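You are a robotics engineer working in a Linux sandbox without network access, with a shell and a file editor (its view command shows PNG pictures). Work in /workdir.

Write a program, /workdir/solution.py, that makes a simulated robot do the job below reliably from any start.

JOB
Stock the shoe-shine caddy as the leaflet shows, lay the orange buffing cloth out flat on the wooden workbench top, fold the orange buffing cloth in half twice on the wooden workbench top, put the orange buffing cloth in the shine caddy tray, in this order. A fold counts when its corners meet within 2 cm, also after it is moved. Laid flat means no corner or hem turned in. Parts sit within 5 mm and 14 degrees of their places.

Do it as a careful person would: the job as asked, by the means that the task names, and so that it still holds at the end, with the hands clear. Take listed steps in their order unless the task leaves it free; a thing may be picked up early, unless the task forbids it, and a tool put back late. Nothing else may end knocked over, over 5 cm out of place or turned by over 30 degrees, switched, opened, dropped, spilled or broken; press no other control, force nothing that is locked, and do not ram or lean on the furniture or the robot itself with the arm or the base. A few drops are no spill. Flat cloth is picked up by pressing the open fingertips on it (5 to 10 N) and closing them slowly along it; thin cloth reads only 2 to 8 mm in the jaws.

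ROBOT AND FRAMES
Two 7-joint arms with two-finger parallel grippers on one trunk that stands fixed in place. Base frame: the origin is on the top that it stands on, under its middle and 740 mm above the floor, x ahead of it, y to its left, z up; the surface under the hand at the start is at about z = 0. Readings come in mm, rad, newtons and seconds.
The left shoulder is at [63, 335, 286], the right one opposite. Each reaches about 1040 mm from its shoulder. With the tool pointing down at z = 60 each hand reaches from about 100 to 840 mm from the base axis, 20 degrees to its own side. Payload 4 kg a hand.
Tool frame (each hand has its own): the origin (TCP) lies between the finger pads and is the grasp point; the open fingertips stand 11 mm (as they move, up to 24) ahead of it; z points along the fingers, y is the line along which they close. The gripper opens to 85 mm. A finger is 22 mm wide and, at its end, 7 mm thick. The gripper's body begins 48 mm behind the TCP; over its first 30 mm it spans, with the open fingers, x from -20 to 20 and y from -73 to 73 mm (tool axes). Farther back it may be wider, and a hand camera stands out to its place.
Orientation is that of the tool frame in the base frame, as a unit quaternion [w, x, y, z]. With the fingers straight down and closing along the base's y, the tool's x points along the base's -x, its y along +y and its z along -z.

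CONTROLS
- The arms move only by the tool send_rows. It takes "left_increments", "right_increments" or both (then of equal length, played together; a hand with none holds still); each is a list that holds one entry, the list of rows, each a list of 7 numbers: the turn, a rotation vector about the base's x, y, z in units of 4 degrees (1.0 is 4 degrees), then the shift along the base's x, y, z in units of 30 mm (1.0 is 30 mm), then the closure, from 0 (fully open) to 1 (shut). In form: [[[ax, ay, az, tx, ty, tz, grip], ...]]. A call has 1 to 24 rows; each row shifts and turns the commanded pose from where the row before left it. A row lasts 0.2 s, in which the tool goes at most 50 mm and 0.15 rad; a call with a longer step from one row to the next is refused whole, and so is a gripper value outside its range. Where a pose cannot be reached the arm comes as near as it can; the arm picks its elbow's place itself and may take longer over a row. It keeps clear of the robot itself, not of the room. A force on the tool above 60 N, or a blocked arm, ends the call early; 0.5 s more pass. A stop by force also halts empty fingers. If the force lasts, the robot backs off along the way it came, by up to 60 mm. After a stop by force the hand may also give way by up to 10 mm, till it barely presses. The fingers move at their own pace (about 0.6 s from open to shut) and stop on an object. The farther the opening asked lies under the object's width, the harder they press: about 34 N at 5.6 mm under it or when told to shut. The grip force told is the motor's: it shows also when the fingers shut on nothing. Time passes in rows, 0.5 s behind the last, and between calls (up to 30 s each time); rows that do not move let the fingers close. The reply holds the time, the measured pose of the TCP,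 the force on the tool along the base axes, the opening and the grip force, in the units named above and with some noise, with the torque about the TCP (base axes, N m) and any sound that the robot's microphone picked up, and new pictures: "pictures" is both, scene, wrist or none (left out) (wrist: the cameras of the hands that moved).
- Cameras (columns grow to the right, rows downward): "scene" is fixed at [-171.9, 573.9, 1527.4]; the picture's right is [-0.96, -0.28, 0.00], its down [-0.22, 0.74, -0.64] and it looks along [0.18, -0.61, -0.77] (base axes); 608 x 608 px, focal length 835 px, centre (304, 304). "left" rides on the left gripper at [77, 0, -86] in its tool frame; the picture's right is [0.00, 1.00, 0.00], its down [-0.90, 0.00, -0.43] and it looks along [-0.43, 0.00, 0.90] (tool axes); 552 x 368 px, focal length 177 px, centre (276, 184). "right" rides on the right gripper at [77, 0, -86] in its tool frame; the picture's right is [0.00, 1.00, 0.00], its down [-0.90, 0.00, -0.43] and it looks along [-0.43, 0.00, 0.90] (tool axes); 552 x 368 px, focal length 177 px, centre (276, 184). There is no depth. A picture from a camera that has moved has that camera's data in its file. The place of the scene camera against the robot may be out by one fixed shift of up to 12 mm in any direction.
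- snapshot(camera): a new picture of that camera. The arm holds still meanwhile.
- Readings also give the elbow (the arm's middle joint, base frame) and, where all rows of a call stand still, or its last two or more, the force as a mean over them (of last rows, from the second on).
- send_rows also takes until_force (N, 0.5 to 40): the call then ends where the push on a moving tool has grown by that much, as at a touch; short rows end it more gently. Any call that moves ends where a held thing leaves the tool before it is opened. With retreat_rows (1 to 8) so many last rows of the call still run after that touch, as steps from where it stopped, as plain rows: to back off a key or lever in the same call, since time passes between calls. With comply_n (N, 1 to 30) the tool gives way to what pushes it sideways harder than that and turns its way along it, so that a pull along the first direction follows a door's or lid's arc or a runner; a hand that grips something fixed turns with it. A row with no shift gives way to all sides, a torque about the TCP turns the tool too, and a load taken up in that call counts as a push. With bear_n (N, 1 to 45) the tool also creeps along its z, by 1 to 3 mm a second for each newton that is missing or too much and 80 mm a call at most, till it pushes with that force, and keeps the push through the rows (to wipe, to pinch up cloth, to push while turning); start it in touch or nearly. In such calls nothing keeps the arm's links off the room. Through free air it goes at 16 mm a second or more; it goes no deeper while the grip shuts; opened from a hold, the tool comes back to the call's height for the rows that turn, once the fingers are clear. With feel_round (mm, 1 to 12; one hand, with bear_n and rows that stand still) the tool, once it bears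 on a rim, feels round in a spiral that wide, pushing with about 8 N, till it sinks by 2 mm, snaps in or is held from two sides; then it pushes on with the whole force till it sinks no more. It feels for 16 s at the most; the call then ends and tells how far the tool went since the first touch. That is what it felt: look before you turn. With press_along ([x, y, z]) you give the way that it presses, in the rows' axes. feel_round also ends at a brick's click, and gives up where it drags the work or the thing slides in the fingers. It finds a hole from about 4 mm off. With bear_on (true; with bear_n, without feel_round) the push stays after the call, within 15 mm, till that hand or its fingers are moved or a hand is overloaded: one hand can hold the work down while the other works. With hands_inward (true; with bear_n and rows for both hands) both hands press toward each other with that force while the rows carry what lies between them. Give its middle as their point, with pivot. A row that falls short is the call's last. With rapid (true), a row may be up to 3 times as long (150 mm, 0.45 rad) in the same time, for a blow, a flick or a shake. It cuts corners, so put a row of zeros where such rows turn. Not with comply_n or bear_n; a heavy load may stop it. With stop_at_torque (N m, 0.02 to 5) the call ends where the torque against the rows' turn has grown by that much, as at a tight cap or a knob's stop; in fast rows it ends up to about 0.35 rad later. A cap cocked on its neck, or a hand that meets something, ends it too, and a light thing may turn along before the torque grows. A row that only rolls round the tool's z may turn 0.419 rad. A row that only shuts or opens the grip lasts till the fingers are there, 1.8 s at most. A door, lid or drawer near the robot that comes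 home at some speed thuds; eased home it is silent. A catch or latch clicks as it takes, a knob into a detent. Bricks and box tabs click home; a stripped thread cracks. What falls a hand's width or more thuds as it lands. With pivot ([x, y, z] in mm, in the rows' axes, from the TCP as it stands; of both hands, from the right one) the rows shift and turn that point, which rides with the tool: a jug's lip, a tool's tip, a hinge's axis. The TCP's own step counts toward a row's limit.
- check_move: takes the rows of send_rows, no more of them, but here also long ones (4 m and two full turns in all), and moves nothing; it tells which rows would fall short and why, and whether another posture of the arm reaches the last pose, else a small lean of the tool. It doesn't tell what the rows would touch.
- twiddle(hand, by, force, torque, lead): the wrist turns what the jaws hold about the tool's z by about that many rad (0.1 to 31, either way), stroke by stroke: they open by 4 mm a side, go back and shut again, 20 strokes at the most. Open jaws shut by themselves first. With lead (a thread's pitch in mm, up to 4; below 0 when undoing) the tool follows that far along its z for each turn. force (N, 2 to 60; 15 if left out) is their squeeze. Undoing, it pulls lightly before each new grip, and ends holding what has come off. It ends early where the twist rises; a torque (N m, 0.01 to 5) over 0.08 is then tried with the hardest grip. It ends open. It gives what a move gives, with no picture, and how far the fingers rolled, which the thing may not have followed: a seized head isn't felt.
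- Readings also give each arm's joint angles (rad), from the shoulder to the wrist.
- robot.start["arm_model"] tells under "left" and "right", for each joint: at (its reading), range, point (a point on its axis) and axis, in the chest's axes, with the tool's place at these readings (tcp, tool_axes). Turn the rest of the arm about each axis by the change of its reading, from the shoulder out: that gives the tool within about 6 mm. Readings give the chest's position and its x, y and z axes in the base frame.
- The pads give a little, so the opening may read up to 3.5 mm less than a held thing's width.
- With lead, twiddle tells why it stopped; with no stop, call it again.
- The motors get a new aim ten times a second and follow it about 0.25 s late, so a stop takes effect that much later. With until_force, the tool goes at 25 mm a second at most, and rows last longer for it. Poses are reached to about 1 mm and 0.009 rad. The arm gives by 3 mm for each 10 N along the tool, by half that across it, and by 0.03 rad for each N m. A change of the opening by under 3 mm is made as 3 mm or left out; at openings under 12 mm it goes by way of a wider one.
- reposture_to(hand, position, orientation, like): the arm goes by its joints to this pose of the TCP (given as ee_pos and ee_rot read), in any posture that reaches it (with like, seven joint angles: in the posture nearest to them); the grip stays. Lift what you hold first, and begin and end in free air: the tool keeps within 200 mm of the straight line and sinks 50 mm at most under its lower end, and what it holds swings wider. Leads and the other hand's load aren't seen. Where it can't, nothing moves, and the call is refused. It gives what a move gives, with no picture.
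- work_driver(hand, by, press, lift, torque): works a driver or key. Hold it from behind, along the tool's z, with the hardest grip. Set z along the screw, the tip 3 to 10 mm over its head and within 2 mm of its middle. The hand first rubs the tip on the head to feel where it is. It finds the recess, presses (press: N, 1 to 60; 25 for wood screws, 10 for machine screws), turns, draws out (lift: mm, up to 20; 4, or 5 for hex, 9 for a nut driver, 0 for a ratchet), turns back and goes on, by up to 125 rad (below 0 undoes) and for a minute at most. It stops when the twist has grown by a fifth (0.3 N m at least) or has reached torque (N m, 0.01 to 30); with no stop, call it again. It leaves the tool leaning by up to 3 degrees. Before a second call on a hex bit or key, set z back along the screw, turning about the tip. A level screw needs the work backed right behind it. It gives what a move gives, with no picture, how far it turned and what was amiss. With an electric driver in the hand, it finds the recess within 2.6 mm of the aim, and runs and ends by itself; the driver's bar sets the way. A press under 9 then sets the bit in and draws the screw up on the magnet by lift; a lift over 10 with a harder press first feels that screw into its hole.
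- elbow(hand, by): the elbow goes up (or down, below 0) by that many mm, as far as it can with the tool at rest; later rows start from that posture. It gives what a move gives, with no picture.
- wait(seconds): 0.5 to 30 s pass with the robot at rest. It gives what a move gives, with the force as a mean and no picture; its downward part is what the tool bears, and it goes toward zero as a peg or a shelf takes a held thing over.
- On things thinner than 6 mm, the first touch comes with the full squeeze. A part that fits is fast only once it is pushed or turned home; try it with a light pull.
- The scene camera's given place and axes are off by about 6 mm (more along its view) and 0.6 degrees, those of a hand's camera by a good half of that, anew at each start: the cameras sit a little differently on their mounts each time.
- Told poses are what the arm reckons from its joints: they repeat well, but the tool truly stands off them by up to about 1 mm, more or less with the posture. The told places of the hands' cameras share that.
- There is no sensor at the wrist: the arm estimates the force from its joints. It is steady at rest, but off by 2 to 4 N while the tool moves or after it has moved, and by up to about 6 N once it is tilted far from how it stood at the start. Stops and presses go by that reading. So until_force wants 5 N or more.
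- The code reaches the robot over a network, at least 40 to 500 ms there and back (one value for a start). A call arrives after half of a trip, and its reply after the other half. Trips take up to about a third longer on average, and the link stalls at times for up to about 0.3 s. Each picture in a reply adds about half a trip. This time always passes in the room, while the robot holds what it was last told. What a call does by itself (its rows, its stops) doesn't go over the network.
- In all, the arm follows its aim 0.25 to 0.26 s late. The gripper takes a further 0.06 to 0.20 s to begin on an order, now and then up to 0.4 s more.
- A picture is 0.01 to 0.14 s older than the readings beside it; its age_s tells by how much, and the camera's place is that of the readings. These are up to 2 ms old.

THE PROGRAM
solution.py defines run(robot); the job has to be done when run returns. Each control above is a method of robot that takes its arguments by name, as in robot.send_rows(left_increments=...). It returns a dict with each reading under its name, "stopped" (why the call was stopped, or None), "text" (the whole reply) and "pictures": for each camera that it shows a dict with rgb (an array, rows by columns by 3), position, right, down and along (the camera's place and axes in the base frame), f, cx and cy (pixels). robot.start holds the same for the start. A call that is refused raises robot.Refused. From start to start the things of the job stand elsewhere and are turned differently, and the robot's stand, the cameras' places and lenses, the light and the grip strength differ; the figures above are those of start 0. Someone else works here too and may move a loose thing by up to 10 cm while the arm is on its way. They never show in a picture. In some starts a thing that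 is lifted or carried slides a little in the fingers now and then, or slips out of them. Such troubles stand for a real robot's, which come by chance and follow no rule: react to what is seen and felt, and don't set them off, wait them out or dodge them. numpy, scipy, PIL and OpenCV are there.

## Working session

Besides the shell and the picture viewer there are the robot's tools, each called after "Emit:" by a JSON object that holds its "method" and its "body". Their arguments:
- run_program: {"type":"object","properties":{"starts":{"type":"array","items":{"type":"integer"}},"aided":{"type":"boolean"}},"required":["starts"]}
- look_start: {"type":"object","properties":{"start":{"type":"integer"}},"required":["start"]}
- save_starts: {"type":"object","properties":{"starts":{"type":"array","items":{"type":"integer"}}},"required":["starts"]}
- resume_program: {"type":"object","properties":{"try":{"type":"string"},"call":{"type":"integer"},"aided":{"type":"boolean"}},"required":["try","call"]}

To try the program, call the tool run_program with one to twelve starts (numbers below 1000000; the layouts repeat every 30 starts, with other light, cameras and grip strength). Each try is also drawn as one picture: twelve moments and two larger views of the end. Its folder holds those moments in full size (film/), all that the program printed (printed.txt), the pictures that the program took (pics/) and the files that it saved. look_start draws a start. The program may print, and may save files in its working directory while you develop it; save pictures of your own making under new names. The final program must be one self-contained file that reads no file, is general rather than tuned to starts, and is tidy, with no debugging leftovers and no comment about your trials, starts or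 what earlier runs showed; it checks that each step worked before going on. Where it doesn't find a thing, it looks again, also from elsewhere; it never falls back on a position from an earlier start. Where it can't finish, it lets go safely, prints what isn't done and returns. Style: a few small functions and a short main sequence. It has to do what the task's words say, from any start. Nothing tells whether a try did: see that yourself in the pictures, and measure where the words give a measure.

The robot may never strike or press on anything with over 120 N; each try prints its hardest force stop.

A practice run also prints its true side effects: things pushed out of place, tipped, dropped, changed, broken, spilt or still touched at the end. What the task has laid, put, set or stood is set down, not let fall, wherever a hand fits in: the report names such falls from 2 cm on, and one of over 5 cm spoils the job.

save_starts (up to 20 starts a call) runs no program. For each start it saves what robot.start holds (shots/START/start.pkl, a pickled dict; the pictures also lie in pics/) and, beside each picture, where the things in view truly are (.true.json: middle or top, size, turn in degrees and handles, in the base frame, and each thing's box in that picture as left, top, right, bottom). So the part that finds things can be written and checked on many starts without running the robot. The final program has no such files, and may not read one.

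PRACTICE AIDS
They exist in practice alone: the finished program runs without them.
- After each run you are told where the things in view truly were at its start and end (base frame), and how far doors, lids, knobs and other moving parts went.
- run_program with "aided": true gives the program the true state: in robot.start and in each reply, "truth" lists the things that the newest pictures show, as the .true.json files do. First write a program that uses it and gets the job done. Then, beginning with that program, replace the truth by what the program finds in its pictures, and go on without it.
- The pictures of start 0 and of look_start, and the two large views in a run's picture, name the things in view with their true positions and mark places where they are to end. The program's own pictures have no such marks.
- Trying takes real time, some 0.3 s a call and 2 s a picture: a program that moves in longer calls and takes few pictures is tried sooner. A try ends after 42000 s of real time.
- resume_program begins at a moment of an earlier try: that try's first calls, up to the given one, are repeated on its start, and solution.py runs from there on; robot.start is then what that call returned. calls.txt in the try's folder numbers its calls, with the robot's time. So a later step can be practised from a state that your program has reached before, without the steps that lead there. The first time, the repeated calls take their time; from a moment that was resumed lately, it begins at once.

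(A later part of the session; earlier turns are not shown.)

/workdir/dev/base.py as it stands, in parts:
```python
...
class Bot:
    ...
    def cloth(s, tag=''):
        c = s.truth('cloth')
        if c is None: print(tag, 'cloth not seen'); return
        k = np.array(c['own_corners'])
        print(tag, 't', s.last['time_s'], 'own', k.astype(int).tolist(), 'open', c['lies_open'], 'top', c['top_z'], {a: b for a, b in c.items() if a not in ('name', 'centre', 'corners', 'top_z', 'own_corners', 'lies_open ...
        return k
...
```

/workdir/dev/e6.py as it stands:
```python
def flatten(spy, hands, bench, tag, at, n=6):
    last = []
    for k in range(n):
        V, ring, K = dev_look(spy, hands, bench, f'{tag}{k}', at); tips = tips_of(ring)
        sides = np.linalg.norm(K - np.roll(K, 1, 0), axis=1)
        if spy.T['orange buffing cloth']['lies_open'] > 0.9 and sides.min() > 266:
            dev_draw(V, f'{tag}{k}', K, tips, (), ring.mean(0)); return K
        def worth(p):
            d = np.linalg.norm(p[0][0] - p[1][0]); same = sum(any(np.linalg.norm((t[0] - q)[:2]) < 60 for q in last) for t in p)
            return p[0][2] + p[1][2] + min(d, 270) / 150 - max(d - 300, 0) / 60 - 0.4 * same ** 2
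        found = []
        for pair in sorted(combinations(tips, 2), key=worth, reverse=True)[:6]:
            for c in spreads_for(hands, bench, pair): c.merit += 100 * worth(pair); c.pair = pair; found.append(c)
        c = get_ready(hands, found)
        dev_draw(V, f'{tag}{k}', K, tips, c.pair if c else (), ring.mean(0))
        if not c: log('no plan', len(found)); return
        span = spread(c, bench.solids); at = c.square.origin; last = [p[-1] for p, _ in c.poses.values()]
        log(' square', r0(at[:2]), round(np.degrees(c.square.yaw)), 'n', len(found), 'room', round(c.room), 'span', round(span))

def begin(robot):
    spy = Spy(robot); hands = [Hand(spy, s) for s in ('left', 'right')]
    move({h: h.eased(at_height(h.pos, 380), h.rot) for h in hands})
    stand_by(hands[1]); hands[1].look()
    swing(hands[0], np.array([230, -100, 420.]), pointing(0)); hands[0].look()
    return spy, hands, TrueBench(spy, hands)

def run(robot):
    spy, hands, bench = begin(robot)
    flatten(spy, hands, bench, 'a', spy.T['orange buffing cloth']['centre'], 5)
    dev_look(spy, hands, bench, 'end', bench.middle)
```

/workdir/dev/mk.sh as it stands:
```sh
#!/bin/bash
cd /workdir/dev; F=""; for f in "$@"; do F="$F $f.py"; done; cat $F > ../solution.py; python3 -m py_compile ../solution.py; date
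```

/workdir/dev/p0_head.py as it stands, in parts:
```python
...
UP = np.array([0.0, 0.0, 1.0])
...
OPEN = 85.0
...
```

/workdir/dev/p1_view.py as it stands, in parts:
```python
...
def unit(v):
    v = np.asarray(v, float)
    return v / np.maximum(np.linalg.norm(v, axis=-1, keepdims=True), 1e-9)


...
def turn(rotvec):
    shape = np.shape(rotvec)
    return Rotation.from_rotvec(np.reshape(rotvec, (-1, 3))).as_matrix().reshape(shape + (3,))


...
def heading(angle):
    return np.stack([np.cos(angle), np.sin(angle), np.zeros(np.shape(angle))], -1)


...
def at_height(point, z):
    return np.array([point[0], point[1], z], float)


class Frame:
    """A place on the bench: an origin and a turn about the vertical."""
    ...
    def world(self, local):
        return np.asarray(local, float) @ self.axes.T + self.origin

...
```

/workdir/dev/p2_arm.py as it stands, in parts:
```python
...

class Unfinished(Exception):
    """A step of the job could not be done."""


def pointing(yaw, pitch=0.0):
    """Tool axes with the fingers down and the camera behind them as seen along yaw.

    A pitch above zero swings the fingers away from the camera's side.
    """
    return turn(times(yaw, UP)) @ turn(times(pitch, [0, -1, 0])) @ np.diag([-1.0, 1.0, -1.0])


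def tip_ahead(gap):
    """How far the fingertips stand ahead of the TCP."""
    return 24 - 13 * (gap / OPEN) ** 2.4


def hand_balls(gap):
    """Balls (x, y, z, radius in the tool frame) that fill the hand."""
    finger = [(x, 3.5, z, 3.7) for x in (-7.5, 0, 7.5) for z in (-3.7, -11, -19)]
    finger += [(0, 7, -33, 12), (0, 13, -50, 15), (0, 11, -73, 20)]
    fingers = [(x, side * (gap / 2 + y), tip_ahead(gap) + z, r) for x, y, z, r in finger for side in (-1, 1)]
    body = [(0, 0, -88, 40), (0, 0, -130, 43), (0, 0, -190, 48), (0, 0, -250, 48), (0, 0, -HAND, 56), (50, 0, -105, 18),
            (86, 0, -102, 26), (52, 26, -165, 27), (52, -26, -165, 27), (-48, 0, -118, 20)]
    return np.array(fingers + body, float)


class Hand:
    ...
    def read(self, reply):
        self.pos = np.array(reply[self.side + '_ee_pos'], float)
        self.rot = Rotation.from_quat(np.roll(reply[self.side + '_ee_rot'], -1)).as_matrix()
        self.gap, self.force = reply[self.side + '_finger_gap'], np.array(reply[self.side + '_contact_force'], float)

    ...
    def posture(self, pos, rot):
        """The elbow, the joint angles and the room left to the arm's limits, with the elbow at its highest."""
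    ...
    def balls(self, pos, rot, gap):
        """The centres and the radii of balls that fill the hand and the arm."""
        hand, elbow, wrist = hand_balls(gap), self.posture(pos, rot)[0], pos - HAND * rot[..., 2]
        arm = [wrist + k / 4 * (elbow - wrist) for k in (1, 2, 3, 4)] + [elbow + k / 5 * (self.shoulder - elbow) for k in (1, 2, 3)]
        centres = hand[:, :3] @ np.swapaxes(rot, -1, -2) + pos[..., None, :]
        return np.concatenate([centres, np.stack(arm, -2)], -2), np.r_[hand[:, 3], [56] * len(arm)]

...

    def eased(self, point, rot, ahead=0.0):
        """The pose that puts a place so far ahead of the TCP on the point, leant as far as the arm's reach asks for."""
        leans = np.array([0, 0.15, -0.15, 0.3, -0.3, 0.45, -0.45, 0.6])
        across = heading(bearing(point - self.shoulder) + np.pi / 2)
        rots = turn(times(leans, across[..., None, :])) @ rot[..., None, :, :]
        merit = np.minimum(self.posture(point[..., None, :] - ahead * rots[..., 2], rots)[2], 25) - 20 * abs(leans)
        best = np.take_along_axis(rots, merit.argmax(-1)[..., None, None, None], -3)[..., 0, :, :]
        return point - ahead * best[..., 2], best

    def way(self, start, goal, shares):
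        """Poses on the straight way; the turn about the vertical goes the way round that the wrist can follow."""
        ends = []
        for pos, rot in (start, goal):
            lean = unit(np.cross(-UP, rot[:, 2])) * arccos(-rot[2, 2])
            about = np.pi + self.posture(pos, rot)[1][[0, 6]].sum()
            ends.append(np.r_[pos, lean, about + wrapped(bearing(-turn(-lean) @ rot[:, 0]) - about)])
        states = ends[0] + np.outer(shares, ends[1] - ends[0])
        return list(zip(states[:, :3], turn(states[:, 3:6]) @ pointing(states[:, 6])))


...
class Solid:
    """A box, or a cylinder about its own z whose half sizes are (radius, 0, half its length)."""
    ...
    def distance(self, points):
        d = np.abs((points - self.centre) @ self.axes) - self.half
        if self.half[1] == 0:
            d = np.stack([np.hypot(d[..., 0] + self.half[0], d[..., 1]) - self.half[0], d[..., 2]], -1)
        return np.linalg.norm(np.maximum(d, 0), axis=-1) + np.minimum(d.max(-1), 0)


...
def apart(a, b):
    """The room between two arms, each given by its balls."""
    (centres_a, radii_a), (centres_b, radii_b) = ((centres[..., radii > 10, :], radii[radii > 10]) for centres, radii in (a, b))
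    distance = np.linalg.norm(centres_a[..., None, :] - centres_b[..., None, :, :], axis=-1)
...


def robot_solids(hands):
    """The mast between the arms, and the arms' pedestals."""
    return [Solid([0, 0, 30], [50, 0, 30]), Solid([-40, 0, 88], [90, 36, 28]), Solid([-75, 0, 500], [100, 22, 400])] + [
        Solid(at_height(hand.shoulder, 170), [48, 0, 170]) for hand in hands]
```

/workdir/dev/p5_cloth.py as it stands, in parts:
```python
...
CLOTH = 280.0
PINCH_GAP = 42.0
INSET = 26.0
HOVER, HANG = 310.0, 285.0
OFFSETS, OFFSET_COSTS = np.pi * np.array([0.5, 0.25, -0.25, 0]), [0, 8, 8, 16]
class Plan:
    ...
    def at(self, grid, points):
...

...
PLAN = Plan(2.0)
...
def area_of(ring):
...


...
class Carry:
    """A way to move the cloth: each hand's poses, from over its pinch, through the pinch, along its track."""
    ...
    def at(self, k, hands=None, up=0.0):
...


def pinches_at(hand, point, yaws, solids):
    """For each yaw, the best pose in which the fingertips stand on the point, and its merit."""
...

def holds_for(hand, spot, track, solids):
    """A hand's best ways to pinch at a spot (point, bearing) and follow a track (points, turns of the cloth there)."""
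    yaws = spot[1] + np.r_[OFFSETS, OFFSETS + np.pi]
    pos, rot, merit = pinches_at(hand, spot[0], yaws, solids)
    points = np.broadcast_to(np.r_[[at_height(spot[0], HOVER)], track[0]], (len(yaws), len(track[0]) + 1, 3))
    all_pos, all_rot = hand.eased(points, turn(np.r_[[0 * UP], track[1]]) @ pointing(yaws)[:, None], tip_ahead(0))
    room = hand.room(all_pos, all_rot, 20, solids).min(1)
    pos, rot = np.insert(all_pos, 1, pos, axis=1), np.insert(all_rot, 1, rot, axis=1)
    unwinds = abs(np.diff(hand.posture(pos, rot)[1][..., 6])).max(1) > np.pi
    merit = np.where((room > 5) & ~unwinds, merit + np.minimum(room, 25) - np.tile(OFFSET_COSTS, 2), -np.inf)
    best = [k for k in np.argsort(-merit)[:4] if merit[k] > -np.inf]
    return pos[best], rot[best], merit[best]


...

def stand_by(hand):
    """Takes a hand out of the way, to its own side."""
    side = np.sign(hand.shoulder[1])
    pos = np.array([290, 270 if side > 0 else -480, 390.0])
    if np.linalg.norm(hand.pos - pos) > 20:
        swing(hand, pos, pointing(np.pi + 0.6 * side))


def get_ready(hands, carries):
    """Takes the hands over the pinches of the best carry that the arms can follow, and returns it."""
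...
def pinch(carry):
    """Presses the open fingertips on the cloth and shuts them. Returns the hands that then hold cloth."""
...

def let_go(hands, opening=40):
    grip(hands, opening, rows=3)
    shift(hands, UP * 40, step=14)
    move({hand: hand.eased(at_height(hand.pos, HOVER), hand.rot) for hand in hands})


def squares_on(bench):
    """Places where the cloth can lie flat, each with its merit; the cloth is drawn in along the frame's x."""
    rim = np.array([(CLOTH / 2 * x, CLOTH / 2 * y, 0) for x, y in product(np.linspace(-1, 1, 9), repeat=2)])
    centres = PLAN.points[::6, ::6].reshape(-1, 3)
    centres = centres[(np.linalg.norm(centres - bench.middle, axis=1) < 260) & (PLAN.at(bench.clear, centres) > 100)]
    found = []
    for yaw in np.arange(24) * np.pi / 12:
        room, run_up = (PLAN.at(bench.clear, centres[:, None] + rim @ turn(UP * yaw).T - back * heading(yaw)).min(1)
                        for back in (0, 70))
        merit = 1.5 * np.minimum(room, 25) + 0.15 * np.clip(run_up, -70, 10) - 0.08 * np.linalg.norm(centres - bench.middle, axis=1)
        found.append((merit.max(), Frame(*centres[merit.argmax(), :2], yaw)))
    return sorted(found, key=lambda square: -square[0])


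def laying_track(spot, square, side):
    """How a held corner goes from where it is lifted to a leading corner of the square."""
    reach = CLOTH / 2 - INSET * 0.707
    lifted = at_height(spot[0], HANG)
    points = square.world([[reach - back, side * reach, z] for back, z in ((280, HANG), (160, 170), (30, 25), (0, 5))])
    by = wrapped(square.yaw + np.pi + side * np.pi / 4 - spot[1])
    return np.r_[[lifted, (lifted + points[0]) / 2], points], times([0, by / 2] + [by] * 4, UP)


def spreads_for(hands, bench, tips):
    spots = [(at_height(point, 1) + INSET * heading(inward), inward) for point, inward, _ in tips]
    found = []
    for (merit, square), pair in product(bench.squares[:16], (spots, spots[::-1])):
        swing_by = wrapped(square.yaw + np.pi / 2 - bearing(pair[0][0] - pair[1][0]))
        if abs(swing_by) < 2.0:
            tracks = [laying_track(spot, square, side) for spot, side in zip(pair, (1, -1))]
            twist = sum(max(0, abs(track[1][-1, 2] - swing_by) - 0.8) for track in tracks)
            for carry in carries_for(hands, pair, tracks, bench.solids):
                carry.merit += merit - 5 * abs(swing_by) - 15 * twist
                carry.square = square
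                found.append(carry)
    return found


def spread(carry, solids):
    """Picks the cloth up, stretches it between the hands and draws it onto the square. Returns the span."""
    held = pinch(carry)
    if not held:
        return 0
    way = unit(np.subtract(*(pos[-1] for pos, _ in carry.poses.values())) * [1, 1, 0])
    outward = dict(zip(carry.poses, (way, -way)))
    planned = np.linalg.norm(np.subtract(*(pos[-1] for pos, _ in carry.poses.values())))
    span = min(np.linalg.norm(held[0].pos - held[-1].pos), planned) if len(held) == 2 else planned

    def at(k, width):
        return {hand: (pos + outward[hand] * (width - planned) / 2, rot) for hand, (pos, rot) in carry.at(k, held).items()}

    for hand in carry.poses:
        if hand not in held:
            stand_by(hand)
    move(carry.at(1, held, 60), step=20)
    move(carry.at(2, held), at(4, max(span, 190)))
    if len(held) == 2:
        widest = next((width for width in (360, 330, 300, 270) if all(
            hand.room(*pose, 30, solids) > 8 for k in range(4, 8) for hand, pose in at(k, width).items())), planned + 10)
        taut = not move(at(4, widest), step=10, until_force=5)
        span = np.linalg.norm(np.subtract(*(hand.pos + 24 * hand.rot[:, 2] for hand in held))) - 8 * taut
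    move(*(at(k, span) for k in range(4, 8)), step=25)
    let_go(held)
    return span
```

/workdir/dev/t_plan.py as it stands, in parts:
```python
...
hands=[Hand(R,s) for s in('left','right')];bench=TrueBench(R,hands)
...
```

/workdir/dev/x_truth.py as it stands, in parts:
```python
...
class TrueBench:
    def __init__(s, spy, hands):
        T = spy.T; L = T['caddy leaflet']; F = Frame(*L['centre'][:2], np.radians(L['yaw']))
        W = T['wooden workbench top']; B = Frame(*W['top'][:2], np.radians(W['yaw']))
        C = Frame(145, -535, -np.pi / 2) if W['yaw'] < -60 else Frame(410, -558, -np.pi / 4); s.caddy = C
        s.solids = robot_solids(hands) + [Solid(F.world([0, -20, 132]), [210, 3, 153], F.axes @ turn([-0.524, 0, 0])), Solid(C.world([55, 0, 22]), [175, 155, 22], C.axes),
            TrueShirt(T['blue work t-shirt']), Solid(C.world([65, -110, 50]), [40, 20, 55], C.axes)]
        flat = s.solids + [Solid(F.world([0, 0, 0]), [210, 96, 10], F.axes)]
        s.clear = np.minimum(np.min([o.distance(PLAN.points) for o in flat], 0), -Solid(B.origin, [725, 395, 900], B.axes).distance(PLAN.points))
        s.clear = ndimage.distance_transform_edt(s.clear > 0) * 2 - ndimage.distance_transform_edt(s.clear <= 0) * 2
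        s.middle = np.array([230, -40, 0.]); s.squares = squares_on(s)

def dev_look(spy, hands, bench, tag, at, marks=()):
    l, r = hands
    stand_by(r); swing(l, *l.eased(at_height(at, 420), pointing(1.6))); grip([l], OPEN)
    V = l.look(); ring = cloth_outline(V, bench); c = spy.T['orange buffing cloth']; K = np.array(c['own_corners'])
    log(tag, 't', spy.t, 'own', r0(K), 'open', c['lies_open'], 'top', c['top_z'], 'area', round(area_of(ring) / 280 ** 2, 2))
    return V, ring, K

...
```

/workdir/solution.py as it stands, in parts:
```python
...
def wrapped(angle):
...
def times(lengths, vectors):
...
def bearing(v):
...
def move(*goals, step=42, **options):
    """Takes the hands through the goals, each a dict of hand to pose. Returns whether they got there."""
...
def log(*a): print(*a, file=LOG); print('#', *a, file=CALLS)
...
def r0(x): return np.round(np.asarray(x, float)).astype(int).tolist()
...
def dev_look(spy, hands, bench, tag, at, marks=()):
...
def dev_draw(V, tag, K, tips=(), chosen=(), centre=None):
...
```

View /workdir/view/a.jpg

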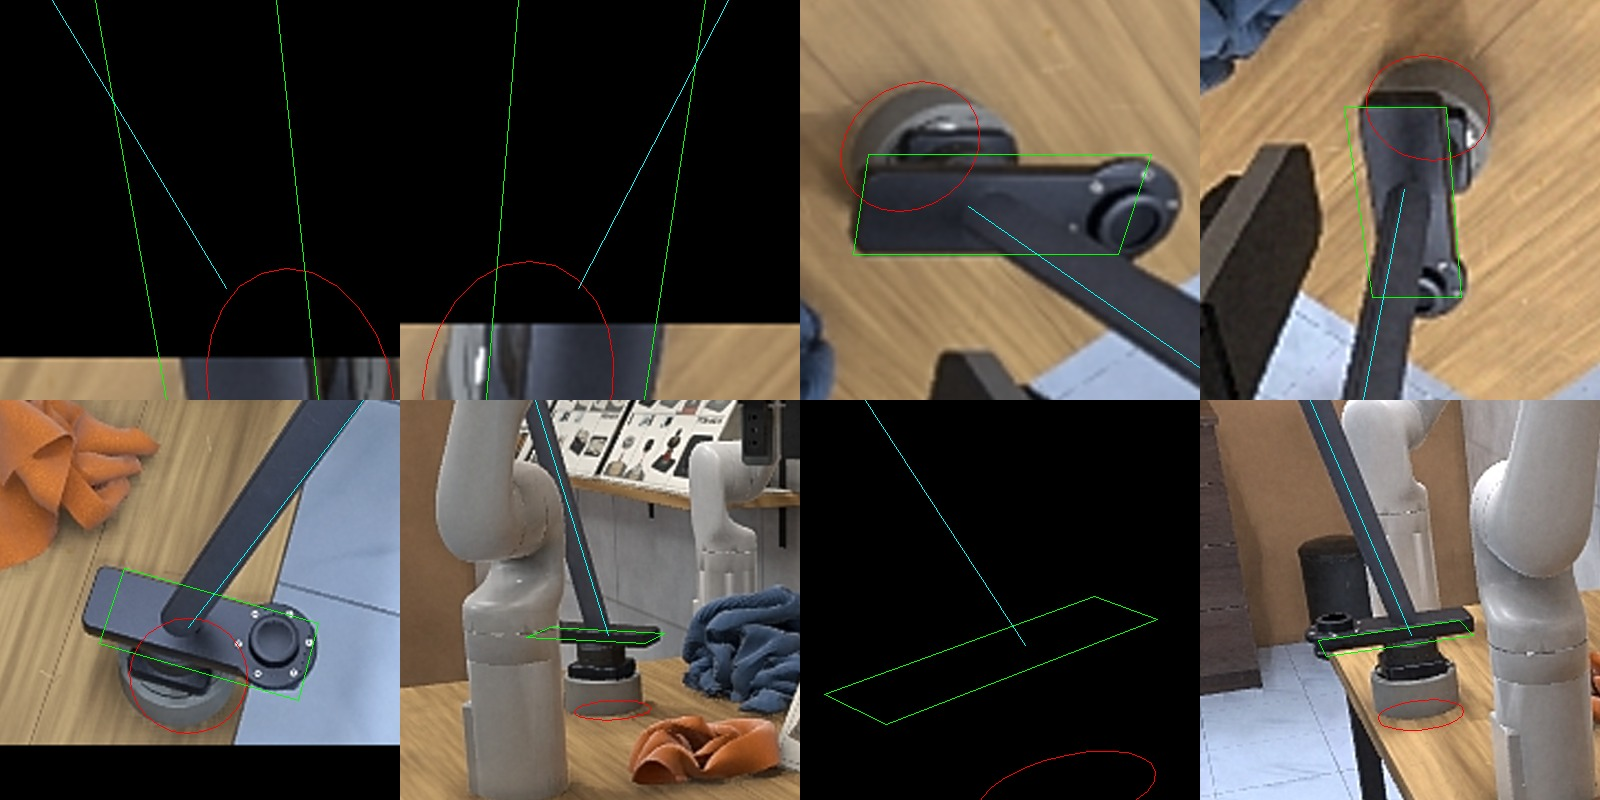

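```bash
cd /workdir && python3 - <<'E'
s=open('dev/p2_arm.py').read()
a=s.index('    def eased(');b=s.index('    def way(')
s=s[:a]+'''    def eased(self, point, rot, solids, ahead=0.0, gap=OPEN):
        """The pose that puts the place so far ahead of the TCP on the point, leant to gain room; and that room."""
        rots = turn(LEANS) @ rot[..., None, :, :]
        room = self.room(point[..., None, :] - ahead * rots[..., 2], rots, gap, solids)
        best = (np.minimum(room, 25) - 20 * np.linalg.norm(LEANS, axis=1)).argmax(-1)[..., None]
        rot = np.take_along_axis(rots, best[..., None, None], -3)[..., 0, :, :]
        return point - ahead * rot[..., 2], rot, np.take_along_axis(room, best, -1)[..., 0]

'''+s[b:]
s=s.replace('''class Unfinished(''','''LEANS = np.r_[[0 * UP], 0.22 * heading(np.arange(6) * np.pi / 3), 0.46 * heading((np.arange(8) + 0.5) * np.pi / 4)]


class Unfinished(''')
a=s.index('    return [Solid([0, 0, 30]')
s=s[:a]+'''    mast = [Solid([0, 0, 48], [50, 0, 48]), Solid([-18, 0, 106], [88, 30, 16]),
            Solid([-106, 0, 500], [20, 0, 410], turn([0, -0.265, 0]))]
    return mast + [Solid(at_height(hand.shoulder, 170), [48, 0, 170]) for hand in hands]
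'''
s=s.replace('''        d = np.abs((points - self.centre) @ self.axes) - self.half
        if self.half[1] == 0:
            d = np.stack([np.hypot(d[..., 0] + self.half[0], d[..., 1]) - self.half[0], d[..., 2]], -1)
        return np.linalg.norm(np.maximum(d, 0), axis=-1) + np.minimum(d.max(-1), 0)
''','''        x, y, z = np.abs(np.tensordot(self.axes, points - self.centre, (0, -1)))
        x, y = (np.hypot(x, y), 0 * y - 1e3) if self.half[1] == 0 else (x, y)
        x, y, z = x - self.half[0], y - self.half[1], z - self.half[2]
        outside = np.sqrt(np.maximum(x, 0) ** 2 + np.maximum(y, 0) ** 2 + np.maximum(z, 0) ** 2)
        return outside + np.minimum(np.maximum(np.maximum(x, y), z), 0)
''')
s=s.replace('''    finger = [(x, 3.5, z, 3.7) for x in (-7.5, 0, 7.5) for z in (-3.7, -11, -19)]
''','''    finger = [(x, 3.5, z, 3.7) for x in (-7.5, 7.5) for z in (-3.7, -15)]
''')
open('dev/p2_arm.py','w').write(s)

s=open('dev/p5_cloth.py').read()
a=s.index('def holds_for');b=s.index('def stand_by')
s=s[:a]+'''def holds_for(hand, spot, track, solids, other=None):
    """A hand's best ways to pinch at a spot (point, bearing) and follow a track (points, turns of the cloth there).

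    Other is the spot and the track of the other hand, to which this one leaves room.
    """
    yaws = spot[1] + np.r_[OFFSETS, OFFSETS + np.pi]
    beside = [Solid(other[0][0] + UP * 230, [35, 0, 170])] if other else []
    pos, rot, merit = pinches_at(hand, spot[0], yaws, solids + beside)
    kept = merit > -np.inf
    yaws, pos, rot, merit = yaws[kept], pos[kept], rot[kept], (merit - np.tile(OFFSET_COSTS, 2))[kept]
    if not kept.any():
        return pos, rot, merit
    points, others = (np.r_[[at_height(job[0][0], HOVER)], job[1][0]] for job in ((spot, track), other or (spot, track)))
    beside = [Solid(others[:, None, None] + UP * 230, [35, 0, 170])] if other else []
    way = hand.eased(points, turn(np.r_[[0 * UP], track[1]]) @ pointing(yaws)[:, None], solids + beside, tip_ahead(0), 20)
    pos, rot, room = np.insert(way[0], 1, pos, axis=1), np.insert(way[1], 1, rot, axis=1), way[2].min(1)
    unwinds = abs(np.diff(hand.posture(pos, rot)[1][..., 6])).max(1) > np.pi
    merit = np.where((room > 5) & ~unwinds, merit + np.minimum(room, 25) - 30 * (1 + rot[..., 2, 2]).mean(1), -np.inf)
    best = [k for k in np.argsort(-merit)[:4] if merit[k] > -np.inf]
    return pos[best], rot[best], merit[best]


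def carries_for(hands, spots, tracks, solids):
    """The ways in which one hand for each spot can take it along its track."""
    jobs, found = list(zip(spots, tracks)), []
    if len(jobs) == 1:
        return [Carry(merit, {hand: (pos, rot)}) for hand in hands for pos, rot, merit in zip(*holds_for(hand, *jobs[0], solids))]
    for first, second in (hands, hands[::-1]):
        if unit(first.shoulder - second.shoulder) @ unit(tracks[0][0][-1] - tracks[1][0][-1]) < -0.3:
            continue
        a, b = holds_for(first, *jobs[0], solids, jobs[1]), holds_for(second, *jobs[1], solids, jobs[0])
        if len(a[2]) and len(b[2]):
            room = apart(first.balls(a[0][:, None], a[1][:, None], PINCH_GAP), second.balls(b[0], b[1], PINCH_GAP)).min(-1)
            merit = a[2][:, None] + b[2] + 0.6 * np.minimum(room, 70)
            i, j = np.unravel_index(np.where(room > 15, merit, -np.inf).argmax(), merit.shape)
            if room[i, j] > 15:
                found.append(Carry(merit[i, j], {first: (a[0][i], a[1][i]), second: (b[0][j], b[1][j])}))
                found[-1].room = room[i, j]
    return found


'''+s[b:]
s=s.replace('''def let_go(hands, opening=40):''','''def let_go(hands, solids, opening=40):''').replace("hand.eased(at_height(hand.pos, HOVER), hand.rot) for","hand.eased(at_height(hand.pos, HOVER), hand.rot, solids, gap=opening)[:2] for").replace("let_go(held)","let_go(held, solids)")
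a=s.index('def squares_on');b=s.index('def laying_track')
s=s[:a]+'''def corner_spot(square, front, side):
    """Where a corner of a square is held, and the bearing from there into the cloth."""
    reach = CLOTH / 2 - INSET * 0.707
    return square.world([front * reach, side * reach, 1]), square.yaw + np.arctan2(-side, -front)


def squares_on(bench, hands):
    """Places where the cloth can lie flat, best first; the cloth is drawn in along each frame's x."""
    rim = np.array([(CLOTH / 2 * x, CLOTH / 2 * y, 0) for x, y in product(np.linspace(-1, 1, 9), repeat=2)])
    centres = PLAN.points[::5, ::5].reshape(-1, 3)
    centres = centres[(np.linalg.norm(centres - bench.middle, axis=1) < 260) & (PLAN.at(bench.clear, centres) > 100)]
    found = []
    for yaw in np.arange(24) * np.pi / 12:
        room, run_up = (PLAN.at(bench.clear, centres[:, None] + rim @ turn(UP * yaw).T - back * heading(yaw)).min(1)
                        for back in (0, 70))
        merit = 1.5 * np.minimum(room, 25) + 0.15 * np.clip(run_up, -70, 10) - 0.05 * np.linalg.norm(centres - bench.middle, axis=1)
        tried = []
        for _ in range(3):
            square = Frame(*centres[merit.argmax(), :2], yaw)
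            spots = [corner_spot(square, 1, side) for side in (1, -1)]
            tracks = [laying_track(spot, square, side) for spot, side in zip(spots, (1, -1))]
            tried += [(carry.merit + merit.max(), merit.max(), square) for carry in carries_for(hands, spots, tracks, bench.solids)]
            merit[np.linalg.norm(centres - square.origin, axis=1) < 45] = -1e3
        found += sorted(tried, key=lambda entry: -entry[0])[:1]
    return [entry[1:] for entry in sorted(found, key=lambda entry: -entry[0])]


'''+s[b:]
s=s.replace("bench.squares[:16]","bench.squares[:12]")
open('dev/p5_cloth.py','w').write(s)
s=open('dev/x_truth.py').read()
s=s.replace("squares_on(s)","squares_on(s, hands)").replace("l.eased(at_height(at, 420), pointing(1.6))","l.eased(at_height(at, 420), pointing(1.6), bench.solids)[:2]")
open('dev/x_truth.py','w').write(s)
s=open('dev/e6.py').read()
s=s.replace("h.eased(at_height(h.pos, 380), h.rot)","h.eased(at_height(h.pos, 380), h.rot, robot_solids(hands))[:2]")
open('dev/e6.py','w').write(s)
E
dev/mk.sh p0_head p1_view p2_arm p5_cloth x_truth e6; time python3 dev/t_plan.py 1
```

```text
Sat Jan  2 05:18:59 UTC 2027
[(37, [230, -80], 45), (32, [220, -170], 330), (35, [190, -120], 225), (30, [230, -150], 60), (30, [210, -110], 240), (31, [210, 30], 105), (32, [240, -110], 315), (29, [210, 0], 270), (25, [230, -40], 15), (18, [250, -80], 30), (28, [200, -120], 345), (27, [210, -50], 0), (17, [190, -70], 255), (33, [170, -140], 150), (18, [160, 140], 120), (31, [210, 30], 285), (29, [210, 0], 90), (16, [250, -80], 300), (31, [200, -120], 75), (20, [210, 0], 180), (12, [160, 140], 210), (25, [230, -40], 195), (14, [190, -70], 165)]
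[225, -60] 0 12 (143, 107, [230, -80], 45) 0.2
[225, -60] 30 12 (171, 90, [230, -80], 45) 0.3
[225, -60] 60 0 None 0.1
[225, -60] 90 1 (77, 18, [210, 30], 105) 0.2
[225, -60] 120 0 None 0.2
[225, -60] 150 12 (134, 66, [190, -120], 225) 0.3
[225, -60] 180 11 (129, 97, [190, -120], 225) 0.2
[225, -60] 210 0 None 0.1
[225, -60] 240 17 (160, 81, [190, -120], 225) 0.2
[225, -60] 270 5 (126, 51, [240, -110], 315) 0.2
[225, -60] 300 10 (143, 75, [240, -110], 315) 0.2
[225, -60] 330 0 None 0.2
[230, -140] 0 12 (151, 107, [230, -80], 45) 0.3
[230, -140] 30 12 (131, 67, [230, -80], 45) 0.2
[230, -140] 60 16 (174, 104, [230, -80], 45) 0.3
[230, -140] 90 16 (122, 67, [230, -80], 45) 0.2
[230, -140] 120 10 (133, 62, [210, 30], 105) 0.3
[230, -140] 150 11 (118, 61, [190, -120], 225) 0.2
[230, -140] 180 12 (111, 66, [190, -120], 225) 0.2
[230, -140] 210 14 (150, 92, [190, -120], 225) 0.2
[230, -140] 240 13 (142, 40, [190, -120], 225) 0.3
[230, -140] 270 5 (93, 20, [240, -110], 315) 0.2
[230, -140] 300 7 (113, 77, [240, -110], 315) 0.2
[230, -140] 330 12 (160, 72, [220, -170], 330) 0.3
real	0m6.850s
user	0m7.142s
sys	0m0.056s
```

```bash
cd /workdir && python3 - <<'E'
s=open('dev/p5_cloth.py').read()
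s=s.replace('''def spread(carry, solids):
    """Picks the cloth up, stretches it between the hands and draws it onto the square. Returns the span."""
    held = pinch(carry)
    if not held:
        return 0
''','''def drags_for(hands, bench, tip):
    """The ways to lift the cloth by one tip and trail it out along a diagonal of a square."""
    spot, found = (at_height(tip[0], 1) + INSET * heading(tip[1]), tip[1]), []
    for (merit, square), slant in product(bench.squares[:12], (np.pi / 4, -np.pi / 4)):
        way = heading(square.yaw + slant)
        points = [square.origin + along * way + z * UP for along, z in ((-220, 390), (-50, 200), (130, 25), (160, 5))]
        lifted, by = at_height(spot[0], 390), wrapped(square.yaw + slant + np.pi - spot[1])
        track = np.r_[[lifted, (lifted + points[0]) / 2], points], times([0, by / 2] + [by] * 4, UP)
        for carry in carries_for(hands, [spot], [track], bench.solids):
            carry.merit += merit + 40 * abs(way[1]) - 3 * abs(by)
            carry.square = square; carry.room = 0
            found.append(carry)
    return found


def spread(carry, solids):
    """Picks the cloth up, stretches it between the hands and draws it onto the square. Returns the span."""
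    held = pinch(carry)
    if len(held) < len(carry.poses):
        if held:
            let_go(held, solids)
        return -1
    if len(held) == 1:
        move(carry.at(1, held, 60), *(carry.at(k) for k in range(2, 8)), step=30)
        let_go(held, solids)
        return 0
''').replace('''    for hand in carry.poses:
        if hand not in held:
            stand_by(hand)
    move(carry.at(1, held, 60), step=20)''','''    move(carry.at(1, held, 60), step=20)''')
s+='''

def folds_for(hands, bench, spots, goals, height, roll=0.0):
    """The ways to carry the spots over to the goals on a low arc."""
    tracks = []
    for (start, _), goal in zip(spots, goals):
        shares = np.array([0.1, 0.3, 0.5, 0.7, 0.9, 1.0])
        points = start + times(shares, goal - start) + times(np.array([0.3, 0.78, 1.0, 0.78, 0.3, 0]) * height + 7, UP)
        tracks.append((points, times(roll * shares, unit(np.cross(UP, goal - start)))))
    return carries_for(hands, spots, tracks, bench.solids)


def fold(carry, solids):
    held = pinch(carry)
    if len(held) == len(carry.poses):
        move(*(carry.at(k) for k in range(2, 8)), step=20)
    if held:
        let_go(held, solids)
    return len(held) == len(carry.poses)
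'''
open('dev/p5_cloth.py','w').write(s)
s=open('dev/e6.py').read()
s=s.replace("        c = get_ready(hands, found)\n","""        if area_of(ring) < 0.33 * 280 ** 2 or not found or max(c.merit for c in found) < 330:
            found = []
            for tip in sorted(tips, key=lambda t: -t[2])[:3]:
                for c in drags_for(hands, bench, tip): c.merit += 100 * tip[2]; c.pair = [tip]; found.append(c)
        c = get_ready(hands, found)
""").replace("'room', round(c.room)","'merit', round(c.merit), 'room', round(c.room)")
s=s[:s.index('def run(')]+'''def fold1(spy, hands, bench, K, roll=0.0, height=105):
    found = []
    for k in range(4):
        A, B, C, D = np.roll(K * [1, 1, 0] + UP, -k, 0); ins = lambda p, a, b: p + INSET * 0.707 * (unit(a - p) + unit(b - p))
        spots = [(ins(A, B, D), bearing(unit(B - A) + unit(D - A))), (ins(B, A, C), bearing(unit(A - B) + unit(C - B)))]
        for c in folds_for(hands, bench, spots, [ins(D, A, C), ins(C, B, D)], height, roll): c.k = k; found.append(c)
    c = get_ready(hands, found); ok = fold(c, bench.solids)
    V, ring, K2 = dev_look(spy, hands, bench, 'f1', K.mean(0)); dev_draw(V, 'f1', K2, centre=ring.mean(0))
    A, B, C, D = np.roll(K2, -c.k, 0); u = unit(np.roll(K, -c.k, 0)[3] - np.roll(K, -c.k, 0)[0]); M = np.array([u, unit(B - A)])
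    log('fold1', ok, 'miss (along, across)', r0(M @ (A - D)), r0(M @ (B - C)), 'slid', r0(M @ (D - np.roll(K, -c.k, 0)[3])), r0(M @ (C - np.roll(K, -c.k, 0)[2])))
    return np.roll(K2, -c.k, 0), u

def fold2(spy, hands, bench, K, u, two=False, roll=0.0):
    P, Q = ((K[0] + K[3]) / 2) * [1, 1, 0] + UP, ((K[1] + K[2]) / 2) * [1, 1, 0] + UP; found = []
    for a, b in ((P, Q), (Q, P)):
        w = unit(b - a)
        if two: found += folds_for(hands, bench, [(a + 18 * w - d * u, bearing(w + s * u)) for d, s in ((18, -1), (118, 1))], [b - 18 * w - d * u for d in (18, 118)], 105, roll)
        else: found += folds_for(hands, bench, [(a + 24 * w - 60 * u, bearing(w))], [b - 24 * w - 60 * u], 105, roll)
    c = get_ready(hands, found); ok = c and fold(c, bench.solids)
    V, ring, K2 = dev_look(spy, hands, bench, 'f2', K.mean(0) - 70 * u); dev_draw(V, 'f2', K2, centre=ring.mean(0))
    log('fold2', ok, 'spread', r0([np.linalg.norm(a - b) for a, b in combinations(K2, 2)]))
    return K2

def run(robot):
    spy, hands, bench = begin(robot)
    K = flatten(spy, hands, bench, 'a', spy.T['orange buffing cloth']['centre'], 7)
    if K is not None:
        K, u = fold1(spy, hands, bench, K); fold2(spy, hands, bench, K, u)
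'''
open('dev/e6.py','w').write(s)
E
dev/mk.sh p0_head p1_view p2_arm p5_cloth x_truth e6; python3 dev/mock.py 1; tail -3 /tmp/mock/log.txt | cut -c1-150
cat > /tmp/e_.py <<'E'

def run(robot):
    spy, hands, bench = begin(robot)
    K=np.array([[80,-240,1],[360,-240,1],[360,40,1],[80,40,1.]])
    K,u=fold1(spy,hands,bench,K);K=np.array([[80,-240,1],[360,-240,1],[360,-240,1],[80,-240,1.]]);fold2(spy,hands,bench,K,np.array([0,-1.,0]));fold2(spy,hands,bench,K,np.array([0,-1.,0]),True)
E
cat /tmp/e_.py >> solution.py; python3 dev/mock.py 1; grep fold /tmp/mock/log.txt;dev/mk.sh p0_head p1_view p2_arm p5_cloth x_truth e6
```

```text
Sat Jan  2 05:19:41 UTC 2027
calls 87 cpu 17
 square [190, -120] 225 n 536 merit 240 room 0 span 0
a6 t 77 own [[196, -141, 1], [143, -215, 11], [290, -169, 1], [268, -67, 2]] open 0.23 top 70.0 area 0.26
 square [190, -120] 225 n 536 merit 240 room 0 span 0
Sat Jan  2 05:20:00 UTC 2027Traceback (most recent call last):
  File "/workdir/dev/mock.py", line 38, in <module>
    m=Mock(int(sys.argv[1]));runpy.run_path('/workdir/solution.py')['run'](m);print('calls',m.n,'cpu',round(time.time()-t))
                             ~~~~~~~~~~~~~~~~~~~~~~~~~~~~~~~~~~~~~~~~~~~~~^^^
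  File "/workdir/solution.py", line 801, in run
    K,u=fold1(spy,hands,bench,K);K=np.array([[80,-240,1],[360,-240,1],[360,-240,1],[80,-240,1.]]);fold2(spy,hands,bench,K,np.array([0,-1.,0]));fold2(spy,hands,bench,K,np.array([0,-1.,0]),True)
        ~~~~~^^^^^^^^^^^^^^^^^^^
  File "/workdir/solution.py", line 775, in fold1
    c = get_ready(hands, found); ok = fold(c, bench.solids)
                                      ~~~~^^^^^^^^^^^^^^^^^
  File "/workdir/solution.py", line 667, in fold
    held = pinch(carry)
  File "/workdir/solution.py", line 537, in pinch
    hands = list(carry.poses)
                 ^^^^^^^^^^^
AttributeError: 'NoneType' object has no attribute 'poses'
```

```bash
cd /workdir && sed -i 's/c = get_ready(hands, found); ok = fold(c, bench.solids)/c = get_ready(hands, found)\n    if not c: log("no fold plan"); return None, None\n    ok = fold(c, bench.solids)/; s/K, u = fold1(spy, hands, bench, K); fold2(spy, hands, bench, K, u)/K, u = fold1(spy, hands, bench, K)\n        if K is not None: fold2(spy, hands, bench, K, u)/' dev/e6.py; dev/mk.sh p0_head p1_view p2_arm p5_cloth x_truth e6
cat > /tmp/e_.py <<'E'

def run(robot):
    spy, hands, bench = begin(robot)
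    F=bench.squares[0][1];K=F.world([[-140,-140,1],[140,-140,1],[140,140,1],[-140,140,1.]])
    fold1(spy,hands,bench,K);K=K[[0,1,1,0]];u=-F.axes[:,1];fold2(spy,hands,bench,K,u);fold2(spy,hands,bench,K,u,True)
E
cat /tmp/e_.py >> solution.py; python3 dev/mock.py 1; grep fold /tmp/mock/log.txt;dev/mk.sh p0_head p1_view p2_arm p5_cloth x_truth e6
```

```text
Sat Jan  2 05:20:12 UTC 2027
calls 40 cpu 2
fold1 True miss (along, across) [90, -73] [57, -9] slid [-73, 8] [-176, 229]
fold2 True spread [92, 98, 103, 154, 194, 104]
fold2 True spread [92, 98, 103, 154, 194, 104]
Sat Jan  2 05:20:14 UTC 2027
```

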